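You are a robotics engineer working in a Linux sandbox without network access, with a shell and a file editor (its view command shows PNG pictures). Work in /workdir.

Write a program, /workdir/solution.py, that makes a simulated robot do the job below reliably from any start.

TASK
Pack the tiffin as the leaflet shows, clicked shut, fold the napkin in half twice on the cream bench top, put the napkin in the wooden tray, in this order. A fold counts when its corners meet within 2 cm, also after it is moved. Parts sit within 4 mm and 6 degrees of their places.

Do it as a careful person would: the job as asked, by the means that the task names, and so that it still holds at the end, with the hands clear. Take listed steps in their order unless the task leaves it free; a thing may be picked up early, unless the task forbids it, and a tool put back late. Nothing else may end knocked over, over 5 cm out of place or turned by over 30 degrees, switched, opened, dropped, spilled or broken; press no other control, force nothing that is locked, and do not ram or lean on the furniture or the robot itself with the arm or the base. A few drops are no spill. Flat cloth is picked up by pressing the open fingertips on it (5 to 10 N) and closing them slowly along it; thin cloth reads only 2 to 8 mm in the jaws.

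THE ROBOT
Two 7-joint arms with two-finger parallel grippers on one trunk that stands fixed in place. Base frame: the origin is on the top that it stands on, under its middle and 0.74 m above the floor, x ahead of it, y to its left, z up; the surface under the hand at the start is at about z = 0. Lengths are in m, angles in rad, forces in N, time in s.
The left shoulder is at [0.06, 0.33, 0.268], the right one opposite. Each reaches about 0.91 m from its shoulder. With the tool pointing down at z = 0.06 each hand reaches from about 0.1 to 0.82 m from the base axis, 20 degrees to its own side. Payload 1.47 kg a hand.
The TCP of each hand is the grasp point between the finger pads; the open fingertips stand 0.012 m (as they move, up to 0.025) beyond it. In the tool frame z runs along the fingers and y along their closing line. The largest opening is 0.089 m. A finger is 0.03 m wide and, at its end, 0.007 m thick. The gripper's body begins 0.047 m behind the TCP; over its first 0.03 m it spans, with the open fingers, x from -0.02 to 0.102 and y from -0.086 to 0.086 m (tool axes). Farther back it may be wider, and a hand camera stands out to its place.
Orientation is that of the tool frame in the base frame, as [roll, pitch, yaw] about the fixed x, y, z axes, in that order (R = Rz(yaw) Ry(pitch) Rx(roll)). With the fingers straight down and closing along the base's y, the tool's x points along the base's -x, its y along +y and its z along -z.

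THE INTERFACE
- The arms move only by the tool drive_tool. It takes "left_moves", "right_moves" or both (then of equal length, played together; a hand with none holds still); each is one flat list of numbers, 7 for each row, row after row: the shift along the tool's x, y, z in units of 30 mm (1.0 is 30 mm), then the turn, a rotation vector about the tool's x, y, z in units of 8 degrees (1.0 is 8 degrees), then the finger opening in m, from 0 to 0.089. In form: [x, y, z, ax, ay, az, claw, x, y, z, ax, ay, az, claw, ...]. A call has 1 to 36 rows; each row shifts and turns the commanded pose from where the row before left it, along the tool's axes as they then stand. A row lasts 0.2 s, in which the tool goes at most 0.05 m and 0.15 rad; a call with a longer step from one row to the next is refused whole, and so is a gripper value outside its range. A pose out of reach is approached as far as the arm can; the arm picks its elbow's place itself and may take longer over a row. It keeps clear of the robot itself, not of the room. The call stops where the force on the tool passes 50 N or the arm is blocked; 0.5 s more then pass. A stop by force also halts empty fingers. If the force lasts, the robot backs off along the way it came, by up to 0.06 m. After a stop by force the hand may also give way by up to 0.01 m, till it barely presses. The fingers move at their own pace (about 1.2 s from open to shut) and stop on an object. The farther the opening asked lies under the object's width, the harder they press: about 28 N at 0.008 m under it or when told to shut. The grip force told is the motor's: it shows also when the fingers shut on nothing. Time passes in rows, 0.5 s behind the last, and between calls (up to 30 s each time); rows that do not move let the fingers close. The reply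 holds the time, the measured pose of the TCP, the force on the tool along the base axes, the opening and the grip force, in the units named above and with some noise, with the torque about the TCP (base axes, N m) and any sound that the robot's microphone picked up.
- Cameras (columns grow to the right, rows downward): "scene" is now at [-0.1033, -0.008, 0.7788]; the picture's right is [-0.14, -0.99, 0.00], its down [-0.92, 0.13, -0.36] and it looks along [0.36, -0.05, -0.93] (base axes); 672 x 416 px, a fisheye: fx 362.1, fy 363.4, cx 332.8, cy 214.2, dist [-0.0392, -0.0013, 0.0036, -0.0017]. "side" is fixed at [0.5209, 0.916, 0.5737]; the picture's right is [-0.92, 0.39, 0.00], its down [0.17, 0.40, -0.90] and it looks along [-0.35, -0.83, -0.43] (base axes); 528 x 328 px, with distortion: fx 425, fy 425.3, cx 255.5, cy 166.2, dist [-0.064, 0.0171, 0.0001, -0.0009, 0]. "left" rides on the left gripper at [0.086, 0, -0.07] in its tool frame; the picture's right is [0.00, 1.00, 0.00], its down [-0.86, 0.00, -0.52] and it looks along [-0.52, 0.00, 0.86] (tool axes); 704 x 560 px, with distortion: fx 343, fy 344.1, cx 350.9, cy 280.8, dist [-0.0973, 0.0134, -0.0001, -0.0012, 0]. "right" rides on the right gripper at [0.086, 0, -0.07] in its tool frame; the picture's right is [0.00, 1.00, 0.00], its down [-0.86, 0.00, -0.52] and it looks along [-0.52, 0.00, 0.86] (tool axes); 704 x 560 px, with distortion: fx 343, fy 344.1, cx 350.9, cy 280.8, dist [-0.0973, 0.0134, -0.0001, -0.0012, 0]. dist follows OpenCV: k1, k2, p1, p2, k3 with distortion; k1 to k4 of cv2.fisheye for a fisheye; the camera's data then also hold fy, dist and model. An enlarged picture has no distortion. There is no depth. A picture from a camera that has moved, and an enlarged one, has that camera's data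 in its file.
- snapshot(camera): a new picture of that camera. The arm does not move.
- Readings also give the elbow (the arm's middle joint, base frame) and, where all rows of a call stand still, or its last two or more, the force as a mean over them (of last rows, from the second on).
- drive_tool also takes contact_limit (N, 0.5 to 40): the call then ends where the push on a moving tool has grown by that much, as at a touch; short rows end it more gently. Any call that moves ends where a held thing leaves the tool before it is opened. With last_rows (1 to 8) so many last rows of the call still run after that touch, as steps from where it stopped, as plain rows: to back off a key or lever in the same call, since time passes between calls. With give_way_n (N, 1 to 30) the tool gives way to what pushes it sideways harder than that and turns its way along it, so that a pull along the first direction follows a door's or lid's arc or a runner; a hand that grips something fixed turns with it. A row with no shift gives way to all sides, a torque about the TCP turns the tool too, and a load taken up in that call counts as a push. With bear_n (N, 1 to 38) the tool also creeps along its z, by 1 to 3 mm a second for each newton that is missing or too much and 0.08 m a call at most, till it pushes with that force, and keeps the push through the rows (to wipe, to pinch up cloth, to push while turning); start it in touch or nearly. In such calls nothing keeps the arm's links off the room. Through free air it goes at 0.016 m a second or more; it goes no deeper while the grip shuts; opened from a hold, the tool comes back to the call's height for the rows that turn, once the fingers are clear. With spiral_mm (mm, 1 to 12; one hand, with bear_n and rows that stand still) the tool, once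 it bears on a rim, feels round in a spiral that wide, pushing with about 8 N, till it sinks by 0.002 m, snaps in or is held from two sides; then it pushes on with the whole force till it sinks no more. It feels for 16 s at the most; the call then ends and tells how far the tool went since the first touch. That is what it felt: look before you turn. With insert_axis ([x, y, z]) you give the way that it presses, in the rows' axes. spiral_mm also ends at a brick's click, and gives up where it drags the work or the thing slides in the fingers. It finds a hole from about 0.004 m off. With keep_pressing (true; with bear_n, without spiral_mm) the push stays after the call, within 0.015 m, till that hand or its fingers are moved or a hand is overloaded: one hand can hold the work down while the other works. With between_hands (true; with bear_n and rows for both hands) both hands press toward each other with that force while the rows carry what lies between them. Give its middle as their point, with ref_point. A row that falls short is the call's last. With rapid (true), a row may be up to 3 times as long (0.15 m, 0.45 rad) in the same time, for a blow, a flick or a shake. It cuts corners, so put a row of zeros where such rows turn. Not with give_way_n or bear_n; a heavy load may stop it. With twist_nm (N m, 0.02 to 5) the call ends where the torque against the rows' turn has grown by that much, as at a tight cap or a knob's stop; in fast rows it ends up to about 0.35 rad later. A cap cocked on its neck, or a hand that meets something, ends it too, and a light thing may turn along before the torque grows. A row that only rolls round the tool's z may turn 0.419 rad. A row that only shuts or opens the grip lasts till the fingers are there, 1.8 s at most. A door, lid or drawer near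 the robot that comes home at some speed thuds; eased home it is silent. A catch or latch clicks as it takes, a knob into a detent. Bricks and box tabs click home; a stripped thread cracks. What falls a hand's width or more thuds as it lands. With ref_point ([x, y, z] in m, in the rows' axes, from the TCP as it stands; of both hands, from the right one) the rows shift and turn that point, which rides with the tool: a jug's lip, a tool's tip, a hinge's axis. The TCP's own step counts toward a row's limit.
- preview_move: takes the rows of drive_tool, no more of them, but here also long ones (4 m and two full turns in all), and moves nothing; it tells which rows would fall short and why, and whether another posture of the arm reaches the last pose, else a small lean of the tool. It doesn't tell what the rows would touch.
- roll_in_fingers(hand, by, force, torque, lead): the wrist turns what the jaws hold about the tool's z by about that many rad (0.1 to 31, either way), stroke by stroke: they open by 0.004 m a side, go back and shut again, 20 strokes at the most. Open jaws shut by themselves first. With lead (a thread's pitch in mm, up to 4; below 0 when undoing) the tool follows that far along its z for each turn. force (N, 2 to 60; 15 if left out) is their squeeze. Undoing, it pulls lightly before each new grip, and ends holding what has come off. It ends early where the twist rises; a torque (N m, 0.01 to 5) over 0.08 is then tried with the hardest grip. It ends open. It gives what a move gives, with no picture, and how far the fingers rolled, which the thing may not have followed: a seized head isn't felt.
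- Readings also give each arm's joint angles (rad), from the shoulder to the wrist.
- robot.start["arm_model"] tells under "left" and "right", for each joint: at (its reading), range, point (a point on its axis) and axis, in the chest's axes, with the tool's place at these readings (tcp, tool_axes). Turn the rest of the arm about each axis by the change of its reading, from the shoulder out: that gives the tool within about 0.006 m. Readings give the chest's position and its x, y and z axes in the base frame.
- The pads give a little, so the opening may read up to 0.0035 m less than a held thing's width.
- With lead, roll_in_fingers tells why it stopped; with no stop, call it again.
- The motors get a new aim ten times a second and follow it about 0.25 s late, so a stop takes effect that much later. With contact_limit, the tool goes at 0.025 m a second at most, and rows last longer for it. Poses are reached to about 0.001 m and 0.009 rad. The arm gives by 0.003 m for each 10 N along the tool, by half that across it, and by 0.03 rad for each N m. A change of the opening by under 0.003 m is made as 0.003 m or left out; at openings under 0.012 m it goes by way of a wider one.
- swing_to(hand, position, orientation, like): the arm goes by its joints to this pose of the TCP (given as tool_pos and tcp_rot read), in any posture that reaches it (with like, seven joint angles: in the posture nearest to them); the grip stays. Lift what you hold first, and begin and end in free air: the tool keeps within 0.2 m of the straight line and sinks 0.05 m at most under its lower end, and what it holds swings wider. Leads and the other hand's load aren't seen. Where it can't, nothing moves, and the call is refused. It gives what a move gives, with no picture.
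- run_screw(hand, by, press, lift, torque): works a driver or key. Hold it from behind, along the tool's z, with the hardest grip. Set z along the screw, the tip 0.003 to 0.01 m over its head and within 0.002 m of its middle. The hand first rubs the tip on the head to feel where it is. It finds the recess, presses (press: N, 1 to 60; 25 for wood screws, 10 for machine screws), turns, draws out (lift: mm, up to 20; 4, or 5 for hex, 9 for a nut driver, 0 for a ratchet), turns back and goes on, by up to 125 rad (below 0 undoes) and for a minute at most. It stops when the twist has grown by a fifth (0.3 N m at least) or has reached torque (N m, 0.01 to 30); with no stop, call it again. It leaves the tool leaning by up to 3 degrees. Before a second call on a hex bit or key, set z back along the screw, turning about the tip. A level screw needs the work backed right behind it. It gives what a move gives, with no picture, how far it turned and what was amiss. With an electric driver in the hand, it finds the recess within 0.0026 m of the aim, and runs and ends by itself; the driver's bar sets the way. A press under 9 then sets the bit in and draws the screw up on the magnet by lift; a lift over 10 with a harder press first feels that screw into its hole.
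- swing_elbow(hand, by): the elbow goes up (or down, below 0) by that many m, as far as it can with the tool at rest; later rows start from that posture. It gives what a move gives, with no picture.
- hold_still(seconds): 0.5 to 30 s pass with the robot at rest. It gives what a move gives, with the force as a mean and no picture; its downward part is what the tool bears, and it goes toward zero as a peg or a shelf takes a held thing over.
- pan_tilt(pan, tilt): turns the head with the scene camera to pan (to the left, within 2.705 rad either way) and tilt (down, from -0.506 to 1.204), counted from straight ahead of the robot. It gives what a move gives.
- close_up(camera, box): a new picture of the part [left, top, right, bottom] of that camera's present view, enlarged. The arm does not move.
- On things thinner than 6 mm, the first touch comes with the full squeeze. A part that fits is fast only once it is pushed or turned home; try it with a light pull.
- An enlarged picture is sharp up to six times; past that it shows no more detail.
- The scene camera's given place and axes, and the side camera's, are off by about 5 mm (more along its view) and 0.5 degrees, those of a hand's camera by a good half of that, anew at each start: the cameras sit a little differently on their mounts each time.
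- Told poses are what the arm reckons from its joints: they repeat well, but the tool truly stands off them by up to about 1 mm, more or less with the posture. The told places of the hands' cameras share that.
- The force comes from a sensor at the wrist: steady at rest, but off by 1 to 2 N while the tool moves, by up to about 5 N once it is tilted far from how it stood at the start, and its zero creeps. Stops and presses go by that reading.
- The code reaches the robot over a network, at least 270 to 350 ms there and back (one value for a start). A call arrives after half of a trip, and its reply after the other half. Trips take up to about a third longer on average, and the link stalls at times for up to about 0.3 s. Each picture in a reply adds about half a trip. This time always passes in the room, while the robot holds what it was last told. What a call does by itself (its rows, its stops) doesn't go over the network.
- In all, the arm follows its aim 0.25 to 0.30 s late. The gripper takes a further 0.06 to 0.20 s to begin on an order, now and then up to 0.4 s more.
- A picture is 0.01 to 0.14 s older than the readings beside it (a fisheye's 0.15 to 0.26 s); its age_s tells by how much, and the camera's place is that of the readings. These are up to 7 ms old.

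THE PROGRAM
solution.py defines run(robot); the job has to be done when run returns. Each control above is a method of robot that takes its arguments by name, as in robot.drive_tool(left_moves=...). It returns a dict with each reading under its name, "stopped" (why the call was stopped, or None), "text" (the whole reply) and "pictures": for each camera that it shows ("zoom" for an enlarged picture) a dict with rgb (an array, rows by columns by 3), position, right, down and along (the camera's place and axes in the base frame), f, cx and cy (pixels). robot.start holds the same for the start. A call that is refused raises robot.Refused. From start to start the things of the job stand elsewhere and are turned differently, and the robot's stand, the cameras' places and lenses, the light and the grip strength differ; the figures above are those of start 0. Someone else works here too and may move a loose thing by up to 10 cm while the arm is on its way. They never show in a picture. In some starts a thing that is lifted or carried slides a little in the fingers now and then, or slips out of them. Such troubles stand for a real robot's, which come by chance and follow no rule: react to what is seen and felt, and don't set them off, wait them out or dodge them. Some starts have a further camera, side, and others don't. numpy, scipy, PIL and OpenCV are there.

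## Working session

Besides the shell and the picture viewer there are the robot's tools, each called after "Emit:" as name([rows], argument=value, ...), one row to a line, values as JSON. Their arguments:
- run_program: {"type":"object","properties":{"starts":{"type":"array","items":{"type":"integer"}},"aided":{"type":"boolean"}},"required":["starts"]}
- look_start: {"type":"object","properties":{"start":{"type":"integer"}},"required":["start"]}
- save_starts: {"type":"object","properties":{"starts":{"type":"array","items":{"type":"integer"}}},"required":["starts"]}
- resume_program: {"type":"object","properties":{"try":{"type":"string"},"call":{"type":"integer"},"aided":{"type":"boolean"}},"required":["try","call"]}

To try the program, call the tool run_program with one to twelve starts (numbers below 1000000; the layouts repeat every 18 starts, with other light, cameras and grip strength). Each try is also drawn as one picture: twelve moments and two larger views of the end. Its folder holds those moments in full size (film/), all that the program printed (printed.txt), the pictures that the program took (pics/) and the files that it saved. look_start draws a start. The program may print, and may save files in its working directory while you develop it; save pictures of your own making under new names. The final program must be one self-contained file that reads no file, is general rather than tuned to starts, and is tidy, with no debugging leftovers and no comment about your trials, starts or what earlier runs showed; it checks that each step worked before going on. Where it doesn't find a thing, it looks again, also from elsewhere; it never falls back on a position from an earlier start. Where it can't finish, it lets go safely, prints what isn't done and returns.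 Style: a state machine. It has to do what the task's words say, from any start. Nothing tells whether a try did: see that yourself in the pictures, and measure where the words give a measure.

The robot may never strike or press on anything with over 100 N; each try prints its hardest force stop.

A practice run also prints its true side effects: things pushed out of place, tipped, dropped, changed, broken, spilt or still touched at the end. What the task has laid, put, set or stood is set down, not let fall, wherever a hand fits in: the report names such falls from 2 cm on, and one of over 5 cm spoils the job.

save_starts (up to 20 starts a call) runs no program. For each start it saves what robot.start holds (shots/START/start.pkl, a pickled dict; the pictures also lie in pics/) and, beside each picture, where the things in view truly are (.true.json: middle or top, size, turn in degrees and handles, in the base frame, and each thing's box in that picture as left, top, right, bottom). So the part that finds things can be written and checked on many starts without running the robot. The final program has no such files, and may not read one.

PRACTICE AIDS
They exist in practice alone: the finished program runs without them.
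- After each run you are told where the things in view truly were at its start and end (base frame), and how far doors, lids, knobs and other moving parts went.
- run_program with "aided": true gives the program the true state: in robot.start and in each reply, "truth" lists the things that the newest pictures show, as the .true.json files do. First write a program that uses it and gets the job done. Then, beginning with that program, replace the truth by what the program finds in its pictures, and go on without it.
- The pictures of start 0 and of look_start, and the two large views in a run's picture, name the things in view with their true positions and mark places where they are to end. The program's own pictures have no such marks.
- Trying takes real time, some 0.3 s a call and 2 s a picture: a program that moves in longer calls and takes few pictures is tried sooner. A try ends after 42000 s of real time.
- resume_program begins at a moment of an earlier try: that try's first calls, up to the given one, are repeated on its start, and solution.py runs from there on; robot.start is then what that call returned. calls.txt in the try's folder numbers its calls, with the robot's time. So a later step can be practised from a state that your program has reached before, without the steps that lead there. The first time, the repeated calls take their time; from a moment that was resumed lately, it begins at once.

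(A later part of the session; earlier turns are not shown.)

```bash
cd /workdir && cat src/70_job.py src/20_see.py src/35_eyes.py
```

```text
# ------------------------------------------------------- the state machine

class Job:
    """Each state is a method that is told how often it has failed, checks its work and gives the next state."""

    def __init__(self, robot):
        self.mover = Mover(robot)
        self.eyes = Eyes(self.mover)
        self.scout = Scout(self.mover, self.eyes)
        self.packer = Packer(self.mover, self.eyes, self.scout)
        self.folder = Folder(self.mover, self.eyes)
        self.waiting, self.spreads = list(PARTS), 0
        self.to_do = ['packing the tiffin', 'folding the napkin', 'putting the napkin in the tray']
        self.after_setback = {self.check_first_fold: self.first_fold, self.check_second_fold: self.first_fold,
                              self.second_fold: self.check_first_fold, self.stow: self.check_second_fold,
                              self.check_tray: self.first_fold}

    def survey(self, failures):
        self.scout.survey(failures)
        return self.uncover

    def uncover(self, failures):
        """Frees the carrier if the napkin lies on it."""
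        for _ in range(5):
            self.scout.find_carrier_again(self.mover.left)
            cloth = KDTree(self.folder.inspect().cloth()[:, :2])
            if len(self.scout.covered(cloth)) < 3:
                return self.calibrate
            self.packer.draw_out(cloth)
        raise Setback('the napkin stays on the carrier')

    def calibrate(self, failures):
        if failures:
            self.scout.find_carrier_again(self.mover.left)
        for arm, first in zip(self.mover.arms, (-120, -150)):
            self.scout.calibrate(arm, first + 35 * failures + np.array([0, 120, 240]))
        return self.find_parts

    def find_parts(self, failures):
        if SPOON.name not in self.scout.places:
            self.scout.find_spoon()
        self.scout.search(PARTS[-2::-1], turned=0.6 * failures)
        return self.pack

    def pack(self, failures):
        self.packer.pack(self.waiting[0])
        self.note('PACKED', self.waiting[0].name)
        self.waiting.pop(0)
        if self.waiting:
            return self.park if self.waiting == [SPOON] else self.pack
        self.to_do.pop(0)
        return self.first_fold

    def park(self, failures):
        """Moves the tiffin to the emptied board, which frees the bench top for the napkin."""
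        if failures:
            self.scout.find_carrier_again(self.mover.left)
        self.packer.park()
        return self.pack

    def first_fold(self, failures):
        gingham = self.folder.inspect()
        pair = self.folder.flat_pair(gingham)
        if pair and failures < 2 and self.folder.first_fold(pair):
            return self.check_first_fold
        self.spreads += 1
        if self.spreads > 14:
            raise Setback('the napkin does not come to lie flat')
        if self.spreads % 3 != 1 or not self.folder.draw_clear(gingham):
            self.folder.spread(gingham)
        return self.first_fold

    def check_first_fold(self, failures):
        self.folder.check_strip()
        return self.second_fold

    def second_fold(self, failures):
        if failures > 1:
            return self.first_fold
        self.folder.second_fold()
        return self.check_second_fold

    def check_second_fold(self, failures):
        self.folder.check_quarter(0)
        return self.stow

    def stow(self, failures):
        self.scout.find_tray(self.mover.right)
        tray = self.folder.face_tray()
        self.folder.check_quarter(0)
        self.folder.stow(tray, TIP_DEPTH + 0.003 * failures)
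        return self.check_tray

    def check_tray(self, failures):
        tray = self.mover.room.tray
        for _ in range(3):
            x, y, _ = local(tray, self.folder.check_quarter(TRAY_FLOOR))
            extent = np.quantile(np.maximum(abs(x), abs(y)), 0.995)
            self.note('in tray', mm(extent))
            if extent < TRAY_HALF - TRAY_WALL - 0.008:
                self.to_do.clear()
                return None
            self.folder.centre(tray)
        raise Setback('the napkin does not lie inside the tray')

    def recover(self, setback):
        """Sets down what the hands hold, opens them and draws them back."""
        with suppress(Setback):
            self.folder.let_down()
        for arm in self.mover.arms:
            with suppress(Setback):
                if len(arm.load) and not isinstance(setback, Slipped):
                    self.packer.put_back(arm)
            with suppress(Setback):
                if len(arm.load) or arm.pose[2, 3] < 0.2:
                    self.packer.let_go(arm)
                    self.packer.clear_off(arm)

    def run(self, state):
        failures, setbacks = {}, 0
        while state:
            self.note('STATE', state.__name__)
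            try:
                following = state(failures.get(state, 0))
                state, failures = following, {**failures, state: 0}
            except Setback as setback:
                print(f'{state.__name__}: {setback}')
                self.note('SETBACK', state.__name__, setback)
                self.recover(setback)
                failures[state], setbacks = failures.get(state, 0) + 1, setbacks + 1
                if failures[state] > 6 or setbacks > 40:
                    break
                state = self.after_setback.get(state, state)
        for arm in self.mover.arms:
            with suppress(Setback):
                self.mover.rest(arm)
        print('Not done: ' + ', '.join(self.to_do) if self.to_do else 'Done.')


def run(robot):
    job = Job(robot)
    job.run(job.survey)

# ------------------------------------------------------------------ seeing

class View:
    """A picture, its camera, and the parts of the robot that may be in the way."""

    def __init__(self, picture, carrier, mount, cover, load):
        self.picture, self.rgb = picture, np.asarray(picture['rgb'], np.uint8)
        axes = np.array([picture[key] for key in ('right', 'down', 'along')]).T
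        self.carrier, self.told = carrier, inverse(carrier) @ pose(picture['position'], axes)
        self.remount(mount)
        self.cover, self.load = cover[norm(cover[:, :3] - self.eye) > cover[:, 3] + 0.012], load
        self.tones = cv2.GaussianBlur(np.log(self.rgb.astype(np.float32) + 20), (0, 0), 0.9)
        self.grain = 0.003 + 3 * np.median(norm(self.tones[1:, :] - self.tones[:-1, :]))
        self.edges = edge_field(self.tones, self.grain)

    def remount(self, mount):
        """Shifts and turns the camera on its carrier."""
        self.camera = self.carrier @ nudged(self.told, mount)
        self.eye = place_of(self.camera)

    def project(self, points):
        lens, local = self.picture, (points - self.eye) @ self.camera[:3, :3]
        x, y, depth = local[..., 0], local[..., 1], np.maximum(local[..., 2], 1e-3)
        if lens.get('model') == 'fisheye':
            away = np.hypot(x, y) + 1e-12
            angle = np.arctan2(away, depth)
            gain = angle * np.polyval([*lens['dist'][::-1], 1], angle ** 2) / away
            x, y = x * gain, y * gain
        else:
            k1, k2, p1, p2, k3 = lens.get('dist', np.zeros(5))
            x, y = np.clip(x / depth, -9, 9), np.clip(y / depth, -9, 9)
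            square = x * x + y * y
            gain = np.polyval([k3, k2, k1, 1], np.minimum(square, 3))
            x, y = (x * gain + 2 * p1 * x * y + p2 * (square + 2 * x * x),
                    y * gain + 2 * p2 * x * y + p1 * (square + 2 * y * y))
        return np.stack([lens['cx'] + lens['f'] * x, lens['cy'] + lens.get('fy', lens['f']) * y], -1)

    def scale(self, point):
        """Pixels for a metre at this point."""
        return self.picture['f'] / max((point - self.eye) @ self.camera[:3, 2], 0.03)

    def inside(self, pixels):
        return ((pixels > 3) & (pixels < np.array(self.rgb.shape[1::-1]) - 4)).all(-1)

    def sees(self, points, held=False):
        balls = self.cover if held else np.vstack([self.cover, self.load])
        rays, centres = points - self.eye, balls[:, :3] - self.eye
        lengths = norm(rays)[:, None]
        along = rays @ centres.T / lengths
        nearest = np.clip(along, 0, lengths)
        aside = norm(centres) ** 2 - 2 * nearest * along + nearest ** 2
        return (aside > (balls[:, 3] + 0.002) ** 2).all(1) & self.inside(self.project(points))

    def colours(self, points):
        return sample(self.rgb, self.project(points)).astype(float)

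    def flattened(self, grid):
        """The picture redrawn on a grid of points, and where it really shows them."""
        coarse = grid[::4, ::4]
        seen = self.sees(coarse.reshape(-1, 3)).reshape(coarse.shape[:2]).astype(np.uint8)
        seen = cv2.resize(cv2.erode(seen, None), grid.shape[1::-1], interpolation=cv2.INTER_NEAREST)
        return self.colours(grid).astype(np.float32), seen > 0


def nudged(frame, change):
    return shift(place_of(frame) + change[:3]) @ spin(change[3:]) @ turn_of(frame)


def sample(image, pixels):
    flat = np.asarray(pixels, np.float32).reshape(-1, 2)
    padded = np.resize(flat, (len(flat) // 1024 + 1, 1024, 2))
    values = cv2.remap(image, padded, None, cv2.INTER_LINEAR, borderMode=cv2.BORDER_REPLICATE)
    return values.reshape(-1, *image.shape[2:])[:len(flat)].reshape(*pixels.shape[:-1], *image.shape[2:])


def edge_field(tones, grain):
    """Cosine and sine of twice each pixel's edge direction, fading where the edge is within the grain."""
    dx, dy = (cv2.Sobel(tones, cv2.CV_32F, *order) / 8 for order in ((1, 0), (0, 1)))
    xx, yy, xy = (dx * dx).sum(2), (dy * dy).sum(2), (dx * dy).sum(2)
    return np.dstack([xx - yy, 2 * xy]) / (xx + yy + np.float32(grain) ** 2)[..., None]


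def level_grid(low, high, height, pitch):
    x, y = np.meshgrid(np.arange(low[0], high[0], pitch), np.arange(low[1], high[1], pitch))
    return np.dstack([x, y, np.full_like(x, height)])


def peaks(scores, count, spacing):
    """Row and column of the highest local maxima."""
    scores = scores.astype(np.float32)
    rows, columns = np.nonzero(scores == cv2.dilate(scores, np.ones((2 * spacing + 1,) * 2, np.uint8)))
    return [(rows[i], columns[i]) for i in np.argsort(-scores[rows, columns])[:count]]


def find_circles(view, low, high, height, radii, count):
    """Likely middles of level, concentric circles."""
    pitch = 0.00125
    grid = level_grid(low, high, height, pitch)
    image, seen = view.flattened(grid)
    field = edge_field(cv2.GaussianBlur(np.log(image + 20), (0, 0), 1.0), view.grain) * seen[..., None]
    reach = int(max(radii) / pitch) + 3
    y, x = np.mgrid[-reach:reach + 1, -reach:reach + 1] * pitch
    band = sum(np.exp(-0.5 * ((np.hypot(x, y) - radius) / pitch) ** 2) for radius in radii)
    twice = 2 * np.arctan2(y, x)
    scores = sum(cv2.filter2D(field[..., i], -1, band * wave(twice) / band.sum(), borderType=cv2.BORDER_CONSTANT)
                 for i, wave in enumerate((np.cos, np.sin)))
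    return [grid[peak] for peak in peaks(scores, count, 6)]


def find_pattern(values, grid, pattern, reach, yaws, count=1):
    """Poses on the grid at which the values look most like pattern(x, y), with their scores."""
    pitch = grid[0, 1, 0] - grid[0, 0, 0]
    y, x = np.mgrid[-int(reach / pitch):int(reach / pitch) + 1, -int(reach / pitch):int(reach / pitch) + 1] * pitch
    scores = []
    for yaw in yaws:
        kernel = pattern(x * np.cos(yaw) + y * np.sin(yaw), y * np.cos(yaw) - x * np.sin(yaw)).astype(np.float32)
        kernel /= np.where(kernel > 0, kernel[kernel > 0].sum(), 1e-9 - kernel[kernel < 0].sum())
        scores.append(cv2.filter2D(values.astype(np.float32), -1, kernel, borderType=cv2.BORDER_CONSTANT))
    best, which = np.max(scores, 0), np.argmax(scores, 0)
    return [(best[peak], upright(grid[peak], yaws[which[peak]])) for peak in peaks(best, count, 5)]


# Outlines are rows of a point, the line's direction there and a weight. A shape
# is a function that gives the outline as seen from an eye, in the thing's own frame.

def lines(points, directions, weights=1.0):
    points = np.asarray(points, float)
    return np.c_[points, unit(np.broadcast_to(directions, points.shape)), np.broadcast_to(weights, len(points))]


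def circle(radius, centre, weight=1.0):
    count = int(np.clip(radius / 0.0005, 10, 64))
    outward = towards(np.arange(count) * 2 * np.pi / count)
    return lines(centre + radius * outward, np.cross(Z, outward), weight)


def polygon(corners, count, weight=1.0):
    corners, shares = np.array(corners, float), (np.arange(count)[:, None] + 0.5) / count
    return np.vstack([lines(a + shares * (b - a), b - a, weight) for a, b in zip(corners, np.roll(corners, -1, 0))])


def rectangle(centre, half_x, half_y, count, weight=1.0):
    return polygon(centre + np.array([[1, 1, 0], [-1, 1, 0], [-1, -1, 0], [1, -1, 0]]) * [half_x, half_y, 0],
                   count, weight)


def rod(eye, path, radius):
    along = unit(np.gradient(path, axis=0))
    aside = unit(np.cross(along, eye - path))
    return np.vstack([lines(path + side * radius * aside, along) for side in (1, -1)])


def block(eye, centre, half):
    """The outer contour of a box."""
    faces, found = eye - centre, []
    for a, one, two in product(range(3), (1, -1), (1, -1)):
        b, c = (a + 1) % 3, (a + 2) % 3
        count = max(3, int(half[a] / 0.003))
        points = np.zeros((count, 3))
        points[:, a], points[:, b], points[:, c] = (np.arange(count) + 0.5) / count * 2 - 1, one, two
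        if (one * faces[b] > half[b]) != (two * faces[c] > half[c]):
            found.append(lines(centre + points * half, np.eye(3)[a]))
    return np.vstack(found)


def can(eye, radius, foot, height, bevel=0.0003):
    """An upright cylinder: its top edge, the near half of its bottom edge, and its flanks."""
    top, bottom = circle(radius - bevel, foot + height * Z), circle(radius, foot, 0.6)
    near = ((bottom[:, :2] - foot[:2]) * (eye[:2] - bottom[:, :2])).sum(1) > 0
    away = norm(eye[:2] - foot[:2])
    spread = np.arccos(min(1.0, radius / (away + 1e-9)))
    heights = np.arange(0.004, height - 0.002, 0.005)[:, None] * Z
    flanks = [lines(foot + radius * towards(heading(eye - foot) + side * spread) + heights, Z,
                    np.clip(away / radius - 1.3, 0, 1)) for side in (1, -1)]
    return np.vstack([top, bottom[near], *flanks])


def unscreened(eye, outline, radius, foot, height):
    """The outline without what an upright cylinder hides."""
    start, ray = outline[:, :3] - foot, eye - outline[:, :3]
    limit = (height - start[:, 2]) / np.where(ray[:, 2] > 1e-6, ray[:, 2], 1e-6)
    share = np.clip(-(start[:, :2] * ray[:, :2]).sum(1) / (norm(ray[:, :2]) ** 2 + 1e-12), 0, np.maximum(limit, 0))
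    return outline[(limit < 0) | (norm(start[:, :2] + share[:, None] * ray[:, :2]) > radius)]


@dataclass
class Sighting:
    """A shape at a pose; spread tells how far each of its shifts and turns may be off."""
    shape: object
    pose: np.ndarray
    spread: tuple = (0.005, 0.005, 0.0005, 0.002, 0.002, 0.05)
    held: bool = False

    def outline(self, view):
        """Points in the base frame, the picture's directions across the lines there, and weights."""
        own = self.shape(apply(inverse(self.pose), view.eye))
        points, along = apply(self.pose, own[:, :3]), own[:, 3:6] @ self.pose[:3, :3].T
        keep = view.sees(points, self.held) & (own[:, 6] > 0)
        points, along = points[keep], along[keep]
        across = unit(view.project(points + 1e-4 * along) - view.project(points))[:, ::-1] * [1, -1]
        return points, across, own[keep, 6], own[:, 6].sum()

    def scores(self, views, shifts, slack=0.0):
        """How well the outline lies on edges of the pictures, up to 1, for each shift."""
        total, count = np.zeros(len(shifts)), 1e-9
        for view in views:
            points, across, weights, whole = self.outline(view)
            if len(points):
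                blur = slack * view.scale(points.mean(0))
                edges = cv2.GaussianBlur(view.edges, (0, 0), blur) if blur > 0.5 else view.edges
                twice = np.c_[across[:, 0] ** 2 - across[:, 1] ** 2, 2 * across[:, 0] * across[:, 1]]
                total += (sample(edges, view.project(points + shifts[:, None])) * twice).sum(2) @ weights
                count += weights.sum()
        return total / max(count, 0.5 * whole)

    def fan(self, degrees):
        """Sightings like this one, turned by up to so much either way."""
        return [replace(self, pose=self.pose @ turn(Z, yaw * DEG)) for yaw in range(-degrees, degrees + 1, 2)]

    def score(self, views):
        return self.scores(views, np.zeros((1, 3)))[0]

    def scan(self, views, reach, step=0.0012):
        """Shifts the sighting level, to where its outline fits best."""
        shifts = level_grid((-reach, -reach), (reach + 1e-6, reach + 1e-6), 0, step).reshape(-1, 3)
        scores = self.scores(views, shifts, step / 2)
        self.pose = shift(shifts[scores.argmax()]) @ self.pose
        return scores.max()


def edges_near(view, pixels, across, reach):
    """For each pixel, how far across its line the likeliest edge lies, and how distinct that is."""
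    step = max(0.5, reach / 10)
    offsets = np.arange(-reach - 2 * step, reach + 2.01 * step, step)
    profile = np.mean([sample(view.tones, (pixels + aside * across[:, ::-1] * [1, -1])[:, None]
                              + offsets[:, None] * across[:, None]) for aside in (-2, 0, 2)], axis=0)
    slope = norm(profile[:, 2:] - profile[:, :-2]) / (2 * step)
    before, at, after = slope[:, :-2], slope[:, 1:-1], slope[:, 2:]
    merit = np.minimum(at, 6 * view.grain) * np.exp(-(offsets[2:-2] / reach) ** 2) * (at >= before) * (at > after)
    best = np.arange(len(pixels)), merit.argmax(1)
    fine = 0.5 * (before[best] - after[best]) / (before[best] - 2 * at[best] + after[best] - 1e-9)
    return (offsets[2:-2][best[1]] + step * np.clip(fine, -1, 1),
            np.clip(at[best] / view.grain - 0.4, 0, 1) * (merit[best] > 0))


def fit(views, sightings, reach=0.003, mount=None):
    """Moves the sightings onto the edges of the pictures. Given a mount, that is fitted too and returned."""
    spreads = np.concatenate([sighting.spread for sighting in sightings] + [[0.003] * 3 + [0.005] * 3])
    moved = np.zeros(len(spreads))
    for share in (1, 1, 0.6, 0.6, 0.35, 0.35, 0.2, 0.2, 0.2):
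        for view in views if mount is not None else ():
            view.remount(mount)
        normal, right = np.diag(spreads ** -2.0), -moved / spreads ** 2
        for view, (i, sighting) in product(views, enumerate(sightings)):
            points, across, weights, _ = sighting.outline(view)
            if len(points) < 4:
                continue
            pixels, scale = view.project(points), view.scale(points.mean(0))
            window = max(2.0, share * reach * scale)
            misses, clarity = edges_near(view, pixels, across, window)
            weights = weights * clarity / (1 + (2.5 * misses / window) ** 2) / (0.5 + 0.0005 * scale) ** 2
            pull = np.array([((view.project(points + 1e-5 * axis) - pixels) * across).sum(1) / 1e-5
                             for axis in (X, Y, Z)]).T
            jacobian = np.zeros((len(points), len(spreads)))
            jacobian[:, 6 * i:6 * i + 6] = np.c_[pull, np.cross(points - sighting.pose[:3, 3], pull)]
            if mount is not None:
                axes = view.carrier[:3, :3]
                jacobian[:, -6:] = -np.c_[pull @ axes, np.cross(points - view.eye, pull) @ axes]
            normal += jacobian.T * weights @ jacobian
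            right += jacobian.T @ (weights * misses)
        step = np.linalg.solve(normal, right)
        moved += step
        for sighting, change in zip(sightings, step.reshape(-1, 6)):
            sighting.pose = nudged(sighting.pose, change)
        if mount is not None:
            mount = mount + step[-6:]
    return mount

def bench_colour(view):
    """The colour of the brighter, nearly colourless half of the picture."""
    colours = view.rgb[::4, ::4].reshape(-1, 3).astype(float)
    colours = colours[colours.min(1) > 0.6 * colours.max(1)]
    return np.median(colours[colours.sum(1) >= np.median(colours.sum(1))], axis=0)


class Eyes:
    """Takes pictures, and knows how each camera sits on its mount and tints what it sees."""

    def __init__(self, mover):
        self.mover = mover
        self.mounts = {name: np.zeros(6) for name in ('left', 'right', 'scene')}
        self.whites = {}
        self.plain = {name: self.view(name, mover.robot.start['pictures'][name]) for name in ('left', 'right')}

    def carrier(self, camera):
        return {'left': self.mover.left.pose, 'right': self.mover.right.pose, 'scene': np.eye(4)}[camera]

    def view(self, camera, picture):
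        arms = self.mover.left, self.mover.right
        cover = [MAST[:3]] + [arm.body()[:-len(arm.load) or None] for arm in arms]
        load = np.vstack([moved_balls(arm.pose, arm.load) for arm in arms])
        view = View(picture, self.carrier(camera), self.mounts[camera], np.vstack(cover), load)
        if camera not in self.whites:
            self.whites[camera] = bench_colour(view)
        view.white = self.whites[camera]
        return view

    def look(self, camera):
        self.plain[camera] = self.view(camera, self.mover.call('snapshot', camera=camera)['pictures'][camera])
        return self.plain[camera]

    def close_up(self, camera, point, radius):
        """An enlarged picture of the ball around this point."""
        plain = self.plain[camera]
        point = apply(plain.carrier @ inverse(self.carrier(camera)), point)
        size = np.array(plain.rgb.shape[1::-1])
        half = np.clip(radius * plain.scale(point), 45, size.min() / 2 - 1)
        middle = np.clip(plain.project(point), half, size - half)
        box = [int(value) for value in (*(middle - half), *(middle + half))]
        return self.view(camera, self.mover.call('close_up', camera=camera, box=box)['pictures']['zoom'])

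    def aim(self, arm, point, distance=0.3, lean=10 * DEG, yaw=None):
        """Brings the hand's camera over the point, and the other arm out of the way."""
        self.mover.rest(self.mover.other(arm))
        yaw = yaw_of(arm.pose) if yaw is None else yaw
        farther, aside = choices((0, 0.06, 0.12), np.arange(-180, 180, 20) * DEG)
        goals = viewing(point, yaw + aside, distance + farther, lean)
        gaps, postures = self.mover.plan(arm, [goals], arm.opening)
        ranked = np.argsort(0.01 * abs(aside) + 0.2 * farther - np.minimum(gaps, 0.02))
        for best in ranked[gaps[ranked] > 0][:12:3]:
            with suppress(Setback):
                return self.mover.travel(arm, goals[best], postures[best])
        raise Setback('the camera cannot get there')

    def look_at(self, arm, point, radius, *manner, **more):
        self.aim(arm, point, *manner, **more)
        return self.close_up(arm.name, point, radius)
```

```bash
cd /workdir && ls runs/127_start83 | head -50; ls runs/127_start83/pics 2>/dev/null | wc -l; cat dev/x_common.py dev/x_job.py; cat dev/build.sh; cat dev/final.py
```

```text
calls.txt
film.png
log.txt
printed.txt
solution.py
st_0.pkl
st_103.pkl
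st_131.pkl
st_155.pkl
st_180.pkl
st_216.pkl
st_254.pkl
st_262.pkl
st_264.pkl
st_266.pkl
st_268.pkl
st_270.pkl
st_30.pkl
st_44.pkl
st_53.pkl
st_7.pkl
st_78.pkl
0

import os
np.set_printoptions(precision=3, suppress=True, linewidth=200)
class Spy:
    def __init__(self, m, robot):
        self.t = {t['name']: t for t in robot.start.get('truth', [])}; self.m = m; call = m.call; self.n = 0
        def spy(control, **kw):
            try: r = call(control, **kw)
            except Setback as why: print('REFUSED', str(why)[:250], *([mm(kw['position']), np.round(kw['like'], 2), 'from', mm(place_of(m.arms[kw['hand'] == 'right'].pose)), np.round(m.arms[kw['hand'] == 'right'].joints, 2)] if 'like' in kw else []), file=open('log.txt', 'a')); raise
            self.n += 1
            if r.get('stopped') and 'spiral_mm' not in kw and ('contact_limit' not in kw or max(norm(a.force) for a in m.arms) > 15): print('STOPPED', self.n, control, r['stopped'][:120], [(mm(place_of(a.pose)), np.round(a.force).tolist()) for a in m.arms], file=open('log.txt', 'a'))
            for t in r.get('truth', []): self.t[t['name']] = t
            if 'time_s' in r: self.time = r['time_s']
            self.text = r['text']
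            return r
        m.call = spy
    def corners(self, cam='scene'):
        self.m.call('snapshot', camera=cam); return np.array(self.t['napkin']['own_corners'])
def spread(c): return norm(c[:, None] - c).max()
def mm(x): return np.round(np.array(x) * 1000).astype(int).tolist()
START = int(os.getcwd().split('start')[-1]) if 'start' in os.getcwd() else 0
def room_from_truth(room, t, packed=True):
    k = t['tiffin carrier']; C = upright([*k['centre'][:2], 0], k['yaw']*DEG) @ shift([-0.011, 0.022, 0])
    f = lambda x, y: tuple(apply(C, [x, y, 0])[:2])
    T = lambda x, y, r, z: tube((*f(x, y), z), r)
    room.tubes['carrier'] = [T(0, 0, 0.058, 0.008), T(0, -0.0785, 0.023, 0.012), T(0.0744, 0, 0.013, 0.037), T(0.0507, 0, 0.007, 0.155), T(-0.0507, 0, 0.007, 0.155)]
    room.tubes['tiffin'] = [T(0, 0, 0.06, 0.185), T(0, -0.0785, 0.023, 0.045), T(0.0744, 0, 0.015, 0.125)]
    k = t['napkin tray']; room.tray = upright([*k['top'][:2], 0], k['yaw']*DEG)
    k = t.get('yellow chopping board', {'centre': [0.35, 0.475] if t.get('tiffin spoon', {'centre': [1]})['centre'][0] > 0.18 else [0.3, 0.525], 'yaw': -90}); room.board = upright([*k['centre'][:2], 0], (k['yaw']+90)*DEG)
    k = t['leaflet']; room.leaflet = upright([*k['centre'][:2], 0], (k['yaw']+90)*DEG) @ shift([-0.0965, 0, 0])
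    room.right = min(-0.44, room.tray[1, 3] - 0.18); room.front = t['cream bench top']['top'][0] + 0.38
    return C
def why(m, arm, goals, width, ignore=(), partner=NOBODY):
    goals = in_pieces([goals], 0.1, 0.6)[0]; out = []
    for swing in (0, 1, -1):
        joints = arm.seeds(goals[0][None], swing)
        for n, g in enumerate(goals):
            joints, ok = arm.solve(g[None], joints)
            if not ok[0]: out.append(f'ik@{n}/{len(goals)} {np.round(joints[0], 1)}'); break
            column, upper, fore, _, hand = arm.balls(joints[0], width); links = np.vstack([upper, fore])
            terms = dict(hand=m.room.gap(hand, ignore), links=m.room.gap(links) - 0.01, self=ball_gap(hand, np.vstack([column, upper, MAST])) - 0.012, mast=ball_gap(links, MAST) - 0.015, fore=ball_gap(fore, column) + 0.01, partner=ball_gap(np.vstack([links, hand]), partner) - 0.016)
            k = min(terms, key=terms.get)
            if terms[k] < 0: out.append(f'{k}{mm(terms[k])}@{n}/{len(goals)}'); break
        else: return 'ok'
    return ','.join(out)
def setup(robot):
    m = Mover(robot); s = Spy(m, robot); e = Eyes(m); f = Folder(m, e)
    room_from_truth(m.room, s.t)
    def note(*a):
        c = s.corners() if a[0] in ('back', 'over', 'done', 'done2', 'hung', 'done3') else None
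        if c is not None:
            c = apply(inverse(f.sheet), c)
            if a[0] in ('hung', 'done3'): c = c - c.mean(0)
        print(*a, *([] if c is None else [str(mm(c)).replace(' ', '')]), *([mm(spread(c))] if a[0] in ('done2', 'done3') else []), end='\n' if a[0] in ('done', 'done2', 'done3') else '; ')
        return c
    f.note = note
    return m, s, e, f

import pickle, traceback
def hook(job, robot):
    m, e, k, p, f = job.mover, job.eyes, job.scout, job.packer, job.folder
    s = Spy(m, robot); log = open('log.txt', 'a')
    def true_carrier():
        t = s.t['tiffin carrier']; return upright([*t['centre'][:2], t['foot_top_z'][0]], t['yaw'] * DEG) @ shift([-0.011, 0.022, 0])
    def note(tag, *a):
        a = list(a)
        try:
            if tag in ('find', 'confirm', 'seat'):
                part, frame = a[:2]; t = s.t[{'cover': 'steel cover', 'handle': 'carrying handle', 'spoon': 'tiffin spoon', 'carrier': 'carrying handle'}.get(part.name, part.name)]
                if frame is not None:
                    own = {'handle': 0.0185 * Z, 'carrier': 0.0185 * Z, 'spoon': (0.005, 0, 0.053)}.get(part.name) if part.name in ('handle', 'spoon', 'carrier') else part.height / 2 * Z
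                    frame = mm(apply(frame, own) - t['centre'])
                a[:2] = part.name, frame
                if tag == 'seat': a += ['true', mm(apply(inverse(true_carrier()), t['centre']) - part.seat), t['tilt']]
            if tag == 'check': d = inverse(true_carrier()) @ a[0]; a[0] = (mm(place_of(d)[:2]), round(float(yaw_of(d) / DEG), 1))
            if tag in ('strip', 'quarter'):
                c = apply(inverse(f.hem if tag == 'strip' else f.quarter), np.array(s.t['napkin']['own_corners']))
                a += ['true', str(mm(c)).replace(' ', ''), *([mm(spread(c))] if tag == 'quarter' else [])]
        except KeyError: a = [x.name if hasattr(x, 'name') else mm(place_of(x)) if getattr(x, 'shape', 0) == (4, 4) else x for x in a]
        if tag == 'STATE':
            a += ['call', BASE[0] + s.n]
            pickle.dump(dict(state=a[0], room=m.room.__dict__, mounts=e.mounts, whites=e.whites, carrier=k.carrier, places=k.places, seated=k.seated, tried=p.tried, clicked=p.clicked, waiting=[q.name for q in job.waiting], spreads=job.spreads, to_do=job.to_do, aims=[(q.aim, q.opening) for q in m.arms],
                             folder={n: ([(c.pose, c.hems, c.score) for c in v] if n == 'tops' and v else v) for n, v in f.__dict__.items() if n in ('middle', 'hem', 'tops', 'sense', 'quarter', 'splays')}), open(f'st_{BASE[0] + s.n}.pkl', 'wb'))
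        print(f'{getattr(s, "time", 0):.0f}', tag, *a, file=log, flush=True)
    k.note = p.note = m.note = f.note = job.note = note
    return s
BASE = [0]
def revive(job, path):
    m, e, k, p, f = job.mover, job.eyes, job.scout, job.packer, job.folder
    d = pickle.load(open(path, 'rb')); m.room.__dict__.update(d['room']); e.mounts, e.whites = d['mounts'], d['whites']; k.carrier, k.places, k.seated = d['carrier'], d['places'], d['seated']
    p.tried, p.clicked = d.get('tried', {}), d.get('clicked', set()); job.waiting = [NAMED[n] for n in d.get('waiting', [n.name for n in PARTS if n.name not in k.seated])]; job.spreads = d.get('spreads', 0)
    job.to_do = d.get('to_do', job.to_do); f.__dict__.update(d.get('folder', {}))
    if f.tops: f.tops = [Corner(*c) for c in f.tops]
    for arm, (aim, opening) in zip(m.arms, d.get('aims', [])): arm.aim, arm.opening = aim, opening
    return d.get('state')
def mend_start(robot):
    st = dict(pickle.load(open(f'/workdir/shots/{START % 18}/start.pkl', 'rb'))); st.update({k: v for k, v in robot.start.items() if k not in ('pictures', 'truth')})
    st['truth'] = robot.start.get('truth', []); robot.start = st
RESUME = {}
def run(robot):
    try:
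        if START in RESUME:
            assert robot.start['time_s'] > 1, 'resume driver on a fresh start'
            r, call, *more = RESUME[START]; mend_start(robot); job = Job(robot); BASE[0] = call; hook(job, robot)
            state = revive(job, f'/workdir/runs/{r:03d}_start{START}/' + (more[0] if more else f'st_{call}.pkl')); job.eyes.look('left'); job.eyes.look('right')
            job.run(getattr(job, more[1] if more[1:] else state))
        else: job = Job(robot); hook(job, robot); job.run(job.survey)
    except Exception: print(traceback.format_exc()[-700:])
#!/bin/bash
cd /workdir; cat src/*.py > dev/lib.py; cat dev/lib.py "$@" > solution.py; python3 -m py_compile solution.py
python3 dev/names.py | head -6
# src without the notes -> solution.py
import ast, glob, re
lines = [l for p in sorted(glob.glob('/workdir/src/*.py')) for l in open(p).read().splitlines()]
keep = [l for l in lines if not re.match(r'\s*(self\.note\(|off = lambda|self\.last = )', l)]
text = '\n'.join(keep) + '\n'
assert 'note' not in text.replace('noted', '') and 'mm(' not in text, [l for l in keep if 'note' in l or 'mm(' in l]
open('/workdir/solution.py', 'w').write(text)
for f in ast.walk(ast.parse(text)):
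    if isinstance(f, ast.FunctionDef):
        names = [n for n in ast.walk(f) if isinstance(n, ast.Name)]
        unused = ({n.id for n in names if isinstance(n.ctx, ast.Store)} | {a.arg for a in f.args.args}) - {n.id for n in names if isinstance(n.ctx, ast.Load)} - {'_', 'self', 'failures', 'eye'}
        if unused: print('unused in', f.name, unused)
print(len(keep), 'lines; long:', [l for l in keep if len(l) > 120])
```

```bash
cd /workdir && grep -n -v "^.*push " runs/127_start83/log.txt | sed -n 25,175p | cut -c1-230
```

```text
25:134 find green tin [2, 1, 0] (0.84, 1.0)
26:134 find yellow tin [0, 0, 0] (0.87, 1.0)
27:134 STATE pack call 53
28:134 plan left -15 [-0.1 -0.  -0.   2.4 -0.   0.8 -0.4]
29:145 confirm yellow tin [2, 0, 0] (0.84, 1.0)
30:147 confirm yellow tin [2, 0, 0] (0.84, 1.0)
31:154 grip 0.0065 [ 0.1 -0.4  0.4] [-0.6 -0.7  0.7]
32:155 carry True True
33:155 skim 59 [0, 0, 10, 10, 10, 10, 10, 10, 10, 10, 0, 10, 40, 70, 100, 110, 119, 119]
34:162 check ([2, 0], -0.2) 0.77
35:162 held [ 1.5 -1.4 -0.4] [-1.   0.1  0. ] 0.83
36:172 hover [-1.4 -1.5 14.1]
37:179 touch [-0.1  0.1 -0.5] [-0.3 -0.1 -1. ] 
38:186 check ([1, 0], -0.1) 0.61
39:186 seat yellow tin [2, -1, 0] (0.75, 0.75) ([2, 1, 0], 2) true [1, 1, 20] 0
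40:186 PACKED yellow tin
41:186 STATE pack call 78
42:186 plan left 0 [ 0.4  0.  -0.   2.3 -0.   0.8  0.4]
43:192 confirm green tin [0, 0, 0] (0.83, 1.0)
44:194 confirm green tin [2, 0, 0] (0.74, 1.0)
45:200 grip 0.0059 [ 0.2 -0.1  0.2] [ 0.4 -0.4  0.2]
46:202 carry True True
47:202 skim 59 [0, 0, 0, 0, 0, 10, 40, 70, 100, 110, 110, 119, 119]
48:208 check ([1, 0], -0.3) 0.78
49:208 held [ 1.1 -0.  -0. ] [-0.5  0.1 -0. ] 0.78
50:216 hover [ 0.5  0.9 15. ]
51:224 touch [-0.3  0.9  0.4] [-0.3 -0.2 -1.3] 
52:230 check ([1, 0], -0.4) 0.62
53:230 seat green tin [2, 0, 0] (0.66, 0.5) ([0, 0, 0], 1) true [0, 0, 20] 0
54:230 PACKED green tin
55:230 STATE pack call 103
56:230 plan left 0 [-0.2 -0.5 -0.   2.8 -0.   0.9 -0.2]
57:236 confirm red tin [1, 0, 0] (0.85, 0.8)
58:238 confirm red tin [2, 0, 0] (0.86, 1.0)
59:245 grip 0.0059 [0.1 0.3 0.2] [-0.4 -0.2  0.5]
60:246 carry True True
61:246 skim 55 [0, 0, 0, 0, 0, 0, 0, 0, 0, 30, 40, 50, 80, 110, 123, 123]
62:253 check ([2, 0], -0.2) 0.66
63:253 held [ 4.1  2.4 -0.6] [ 1.8 -0.5 -0. ] 0.72
64:260 hover [-0.6  0.5 15.3]
65:267 touch [-0.4  0.6  3.8] [ 1.1 -0.2  1. ] 
66:269 borne {} [-0.3  0.6  3.6] [1.8 0.9 3.3] 
67:286 borne {'spiral_mm': 3} [1.  2.9 3.2] [-2.2  0.1  6.4] 
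68:303 borne {'spiral_mm': 6} [3.1 6.4 2.5] [-7.7  3.6  8.2] 
69:310 check ([1, 3], 4.4) 0.41
70:310 seat red tin [1, 0, -1] (0.83, 1.0) ([1, 2, -1], 1) true [0, 5, 20] 0
71:310 PACKED red tin
72:310 STATE pack call 131
73:310 plan left -15 [ 0.1 -0.6  0.   2.9 -0.   1.1 -0.1]
74:317 confirm salt pot [1, 0, 0] (0.96, 1.0)
75:319 confirm salt pot [1, 0, 0] (0.95, 0.97)
76:326 grip 0.0357 [-0.   0.1  0.4] [-0.1 -0.6  0.9]
77:328 carry True True
78:328 skim 45 [0, 0, 0, 0, 0, 0, 0, 20, 50, 80, 110, 120, 120, 120, 120, 103, 133, 133]
79:335 check ([1, 0], 0.3) 0.69
80:335 held [ 0.9  1.  -0.2] [-0.4 -0.1 -0. ] 0.92
81:345 hover [ 0.3 -0.8 13. ]
82:351 touch [-0.7  0.6 -0.2] [-0.4 -0.7  0.9] 
83:358 check ([1, 0], 0.3) 0.7
84:358 seat salt pot [1, -1, 0] (0.79, 1.0) ([0, -1, 0], 1) true [-1, 0, 18] 0
85:358 PACKED salt pot
86:358 STATE pack call 155
87:358 plan left -15 [-0.1 -0.6  0.   2.9 -0.1  1.  -0.3]
88:364 confirm pickle pot [1, 0, -1] (0.92, 1.0)
89:366 confirm pickle pot [1, 0, -1] (0.85, 1.0)
90:373 grip 0.0332 [-0.3 -0.5  0.6] [-0.3 -0.6  0.8]
91:374 carry True True
92:374 skim 45 [0, 0, 0, 0, 0, 0, 0, 0, 0, 0, 10, 40, 70, 90, 90, 103, 133, 133]
93:381 check ([1, 0], 0.3) 0.54
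94:381 held [-0.8 -1.4 -0.7] [-0.7 -1.2  0. ] 0.66
95:385 held [-1.3  1.4 -0.3] [ 0.4 -0.2  0. ] 0.65
96:385 confirm red tin [1, 0, 0] (0.63, 1.0) [ 0.5  3.1 -4. ]
97:389 hover [-0.2 -0.1 13.6]
98:392 touch [ 0.3 -0.  -0.9] [ 0.  -0.8  1. ] 
99:398 check ([1, 0], 0.3) 0.64
100:398 seat pickle pot [1, -1, -1] (0.93, 1.0) ([3, 2, -1], 0) true [2, 6, 13] 0
101:398 PACKED pickle pot
102:398 STATE pack call 180
103:398 plan left -120 [ 0.6 -0.6  0.   2.9  0.   0.8 -1.4]
104:408 confirm salt lid [1, 0, -1] (0.83, 1.0)
105:410 confirm salt lid [1, 0, -1] (0.86, 1.0)
106:416 grip 0.0415 [ 0.  -0.1  0.6] [ 0.1 -0.4  1. ]
107:418 carry True True
108:418 skim 45 [20, 40, 70, 90, 120, 130, 130, 130, 120, 110, 133, 133]
109:424 check ([1, 0], 0.4) 0.73
110:424 held [ 0.6 -0.4 -0.3] [ 1.7 -0.9  0. ] 0.6
111:429 held [ 0.6  1.  -0.5] [ 0.8 -0.3 -0. ] 0.67
112:429 confirm salt pot [1, -1, 0] (0.78, 0.95) [ -0.    1.2 -27. ]
113:432 hover [ 0.1 -0.1 14.4]
114:435 touch [ 0.7 -0.4 -0.5] [ 0.  -0.3  1.2] 
115:447 top [ 0.7 -0.1  1.2]
121:458 check ([1, 0], 0.5) 0.65
122:458 seat salt lid [1, 0, 1] (0.77, 1.0) ([0, 0, 0], 0) true [1, -1, 6] 0
123:458 PACKED salt lid
124:458 STATE pack call 216
125:458 plan left 30 [ 0.6 -0.3  0.1  2.7  2.9 -0.7 -1.7]
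126:468 confirm pickle lid [1, 0, -1] (0.75, 1.0)
127:470 confirm pickle lid [1, 0, -1] (0.75, 1.0)
128:477 grip 0.0415 [0.  0.3 0.1] [ 0.1 -0.6  0.9]
129:478 carry True True
130:478 skim 45 [0, 0, 0, 20, 50, 80, 90, 90, 103, 133, 133]
131:484 check ([1, 0], 0.6) 0.51
132:484 held [ 0.7 -0.3 -0.1] [-0.1  0.1 -0. ] 0.85
133:488 held [-0.2  0.3 -0.2] [0.4 0.  0. ] 0.83
134:488 confirm pickle pot [1, -1, -1] (0.65, 1.0) [  0.   -0.7 -16. ]
135:491 hover [ 0.1 -0.2 14.4]
136:494 touch [ 0.3 -0.5  0.3] [ 0.  -0.3  1.5] heard: snap
137:504 top [-0.1 -0.9  1.4]
141:513 check ([1, 0], 0.2) 0.56
142:513 confirm red tin None (0.76, 1.0)
143:513 confirm pickle lid [1, 0, 0] (0.76, 1.0)
144:513 SETBACK pack the pickle pot is not to be seen in the red tin
145:520 STATE pack call 254
146:527 carrier 0.61
147:532 carrier 0.62
148:532 check ([1, 0], 0.4) 0.55
149:532 seat pickle lid [1, 0, 1] (0.83, 1.0) ([0, 0, 0], 0) true [2, 6, 6] 0
150:532 SETBACK pack the pickle lid clicked, but is not seen in its place
151:532 STATE pack call 262
152:544 carrier 0.21
153:544 SETBACK pack the carrier is not to be seen
154:544 STATE pack call 264
155:548 carrier 0.26
156:548 SETBACK pack the carrier is not to be seen
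157:548 STATE pack call 266
158:553 carrier 0.21
159:553 SETBACK pack the carrier is not to be seen
160:553 STATE pack call 268
161:557 carrier 0.23
162:557 SETBACK pack the carrier is not to be seen
163:557 STATE pack call 270
164:562 carrier 0.28
165:562 SETBACK pack the carrier is not to be seen
```

```bash
cd /workdir && cat src/40_find.py src/25_shapes.py
```

```text
# ---------------------------------------------------------- finding things

BENCH = vector(0.02, -0.75), vector(0.7, 0.75)
ROUND = np.arange(-180, 180, 15) * DEG


def best_fit(views, guesses, reach, merit=lambda sighting: 0.0, step=0.0012, keep=4):
    """Slides each guess to where it fits, refines the likeliest, and gives the best with its merit."""
    merits = np.array([guess.scan(views, reach, step) + merit(guess) for guess in guesses])
    likely = [guesses[i] for i in np.argsort(-merits)[:keep]]
    for guess in likely:
        fit(views, [guess], 2.5 * step)
    return max(((guess, guess.score(views) + merit(guess)) for guess in likely), key=lambda found: found[1],
               default=(None, 0.0))


def colour_map(view, name, low, high, height, pitch):
    """A grid, and on it 1 where the picture has this colour, 0 where not and 0.4 where it shows nothing."""
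    grid = level_grid(low, high, height, pitch)
    image, seen = view.flattened(grid)
    return np.where(seen, has_colour(image, view.white, name), 0.4), grid


def colour_share(views, frame, patches):
    """The share of a thing's patches, given in its own frame for each eye, that shows the right colour."""
    shares = []
    for view in views:
        for points, colour in patches(apply(inverse(frame), view.eye)):
            points = apply(frame, points)
            hits = has_colour(view.colours(points), view.white, colour)[view.sees(points)]
            shares += [min(1.0, 1.4 * hits.mean())] if len(hits) else []
    return np.mean(shares or 0.0)


def distinct(points):
    return [point for i, point in enumerate(points) if all(norm(point - other) > 0.008 for other in points[:i])]


def find_slab(views, shape, colour, half, height):
    """The board or the tray: a rectangle of one colour."""
    def pattern(x, y):
        beyond = np.maximum(abs(x) - half[0], abs(y) - half[1])
        return np.where(beyond < 0, 1.0, -1.0) * (abs(beyond) < 0.03)

    face = [(level_grid(-np.array(half), half, height, 0.01).reshape(-1, 3), colour)]
    guesses = [Sighting(shape, raised(frame, -height)) for view in views
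               for _, frame in find_pattern(*colour_map(view, colour, *BENCH, height, 0.005), pattern, 0.26,
                                            np.arange(-90, 90, 4) * DEG)]
    return best_fit(views, guesses, 0.012, lambda guess: colour_share(views, guess.pose, lambda eye: face) - 1, 0.003)


def find_leaflet(views):
    guesses = []
    for view, yaw in product(views, np.arange(-24, 25, 4) * DEG):
        guesses.append(Sighting(leaflet_shape, upright((0.5, 0), yaw)))
        shifts = level_grid((-0.14, -0.4), (0.14, 0.4), 0, 0.006).reshape(-1, 3)
        guesses[-1].pose = shift(shifts[guesses[-1].scores([view], shifts, 0.003).argmax()]) @ guesses[-1].pose
    return best_fit(views, guesses, 0.009, step=0.003)


def find_carrier(views, room, shape, stack, low, high):
    rings = (stack, [TIN_RADIUS]) if stack else (0.006, [0.058, 0.045, 0.0405])
    middles = distinct([middle for view in views for middle in find_circles(view, low, high, *rings, 25)
                        if room.free_top(middle, ['carrier', 'board'][:1 + bool(stack)]) > 0.02])
    guesses = [Sighting(shape, upright(room.on_ground(middle), yaw), STANDING)
               for middle, yaw in product(middles[:12], np.arange(0, 360, 10) * DEG)]
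    likely = sorted(guesses, key=lambda guess: -guess.scan(views, 0.006, 0.002))[:8]
    mouth = [(SLOT + vector(0, np.linspace(-0.004, 0.004, 5), SLOT_TOP), 'black')]
    return best_fit(views, [turned for guess in likely for turned in guess.fan(4)], 0.004,
                    lambda guess: 0.1 * colour_share(views, guess.pose, lambda eye: mouth), keep=6)


# ------------------------------------------------------ the things' shapes

LEAFLET_HALF, LEAFLET_LENGTH, LEAFLET_LEAN, LEAFLET_TOP = 0.21, 0.3, 30 * DEG, 0.266
TRAY_HALF, TRAY_WALL, TRAY_TOP, TRAY_FLOOR = 0.113, 0.008, 0.022, 0.005
BOARD_HALF, BOARD_TOP = np.array([0.17, 0.125]), 0.009
POSTS, POST_RADIUS, POST_SHOULDER, POST_TOP = vector([0.0507, -0.0507], 0), 0.0048, 0.142, 0.153
SALT_RING, SLOT, SLOT_TOP = vector(0, -0.0785), vector(0.0744, 0), 0.035
FOOTPRINT = np.vstack([circle(0.058, 0 * Z), circle(0.023, SALT_RING), circle(0.012, SLOT)])[:, :3]
TIN_RADIUS, TIN_PITCH = 0.043, 0.036
BAR_HALF, LOOP_HALF, LOOP_TOP, LOOP_RADIUS = np.array([0.061, 0.009, 0.0058]), 0.035, 0.036, 0.0044
LYING = shift(0.01 * Z) @ turn(X, 99 * DEG)
BOWL, BOWL_SIZE, HOLDER = 0.093 * Z, np.array([0.0104, 0.0135, 0.0135]), vector(-0.1475, 0.095, 0.013)
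STANDING = 0.005, 0.005, 1e-5, 1e-5, 1e-5, 0.05

# Hue (middle and spread, degrees), then the ranges of saturation and brightness, beside the bench's white.
COLOURS = {'yellow': (42, 14, 0.45, 1, 0.1, 9), 'green': (110, 54, 0.25, 1, 0.05, 9), 'red': (3, 22, 0.3, 1, 0.1, 9),
           'blue': (218, 24, 0.22, 1, 0.05, 9), 'orange': (22, 12, 0.3, 1, 0.3, 9), 'pale': (0, 180, 0, 0.22, 0.3, 9),
           'black': (0, 180, 0, 1, 0, 0.4), 'steel': (0, 180, 0, 0.4, 0.25, 9),
           'board': (50, 8, 0.28, 0.75, 0.4, 9), 'wood': (31, 9, 0.33, 0.72, 0.25, 9)}


def has_colour(colours, white, name):
    hue, spread, dull, vivid, dark, bright = COLOURS[name]
    hsv = cv2.cvtColor((colours / white).astype(np.float32).reshape(-1, 1, 3), cv2.COLOR_RGB2HSV)
    h, s, v = np.moveaxis(hsv.reshape(colours.shape), -1, 0)
    return (abs(wrap((h - hue) * DEG)) <= spread * DEG) & (s >= dull) & (s <= vivid) & (v >= dark) & (v <= bright)


def leaflet_shape(eye):
    """The sheet's edges and its printed frame; the origin is the middle of its foot, x runs behind it."""
    up = vector(np.sin(LEAFLET_LEAN), 0, np.cos(LEAFLET_LEAN))
    rows = [lines(np.outer(np.linspace(-0.2, 0.2, 30), Y) + rise * up, Y) for rise in (0, 0.097, 0.1845, 0.2715, 0.3)]
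    columns = [lines(np.outer(np.linspace(low, 0.27, 20), up) + aside * Y, up)
               for aside, low in ((-0.21, 0.01), (-0.101, 0.1), (0, 0.1), (0.101, 0.01), (0.21, 0.01))]
    return np.vstack(rows + columns) + [0, 0, 0.004, 0, 0, 0, 0]


def straight_sides(half_x, half_y, height):
    outline = rectangle(height * Z, half_x, half_y, 40)
    return outline[(abs(outline[:, 0]) < half_x - 0.02) | (abs(outline[:, 1]) < half_y - 0.02)]


def board_shape(eye):
    return straight_sides(*BOARD_HALF, BOARD_TOP)


def tray_shape(eye):
    return straight_sides(TRAY_HALF, TRAY_HALF, TRAY_TOP)


def slot_shape(eye):
    return np.vstack([rectangle(SLOT + SLOT_TOP * Z, *size) for size in ((0.0055, 0.011, 5), (0.0017, 0.007, 4))])


def carrier_shape(eye, stack=0.0, bare_posts=True):
    """The carrier, with tins up to this height. These have some play, and so they count less."""
    found = [circle(0.058, 0.004 * Z), circle(0.023, SALT_RING + 0.011 * Z, 0.4 if stack else 1), slot_shape(eye)]
    for post in POSTS:
        flanks = rod(eye, post + np.outer(np.linspace(0.015, POST_SHOULDER - 0.003, 25), Z), POST_RADIUS)
        flanks[:, 6] = np.clip(4 * norm((eye - post)[:2]) / eye[2] - 0.2, 0, 1)
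        found += [flanks, circle(0.0018, post + POST_TOP * Z)]
        found += [circle(POST_RADIUS, post + POST_SHOULDER * Z, 1.5)] * bare_posts
    if stack:
        return np.vstack([unscreened(eye, np.vstack(found), TIN_RADIUS, 0 * Z, stack),
                          can(eye, TIN_RADIUS, 0.008 * Z, stack - 0.008) * [1, 1, 1, 1, 1, 1, 0.4]])
    found += [circle(0.045, 0.007 * Z), circle(0.0405, 0.007 * Z), circle(0.0194, SALT_RING + 0.011 * Z)]
    return np.vstack(found)
```

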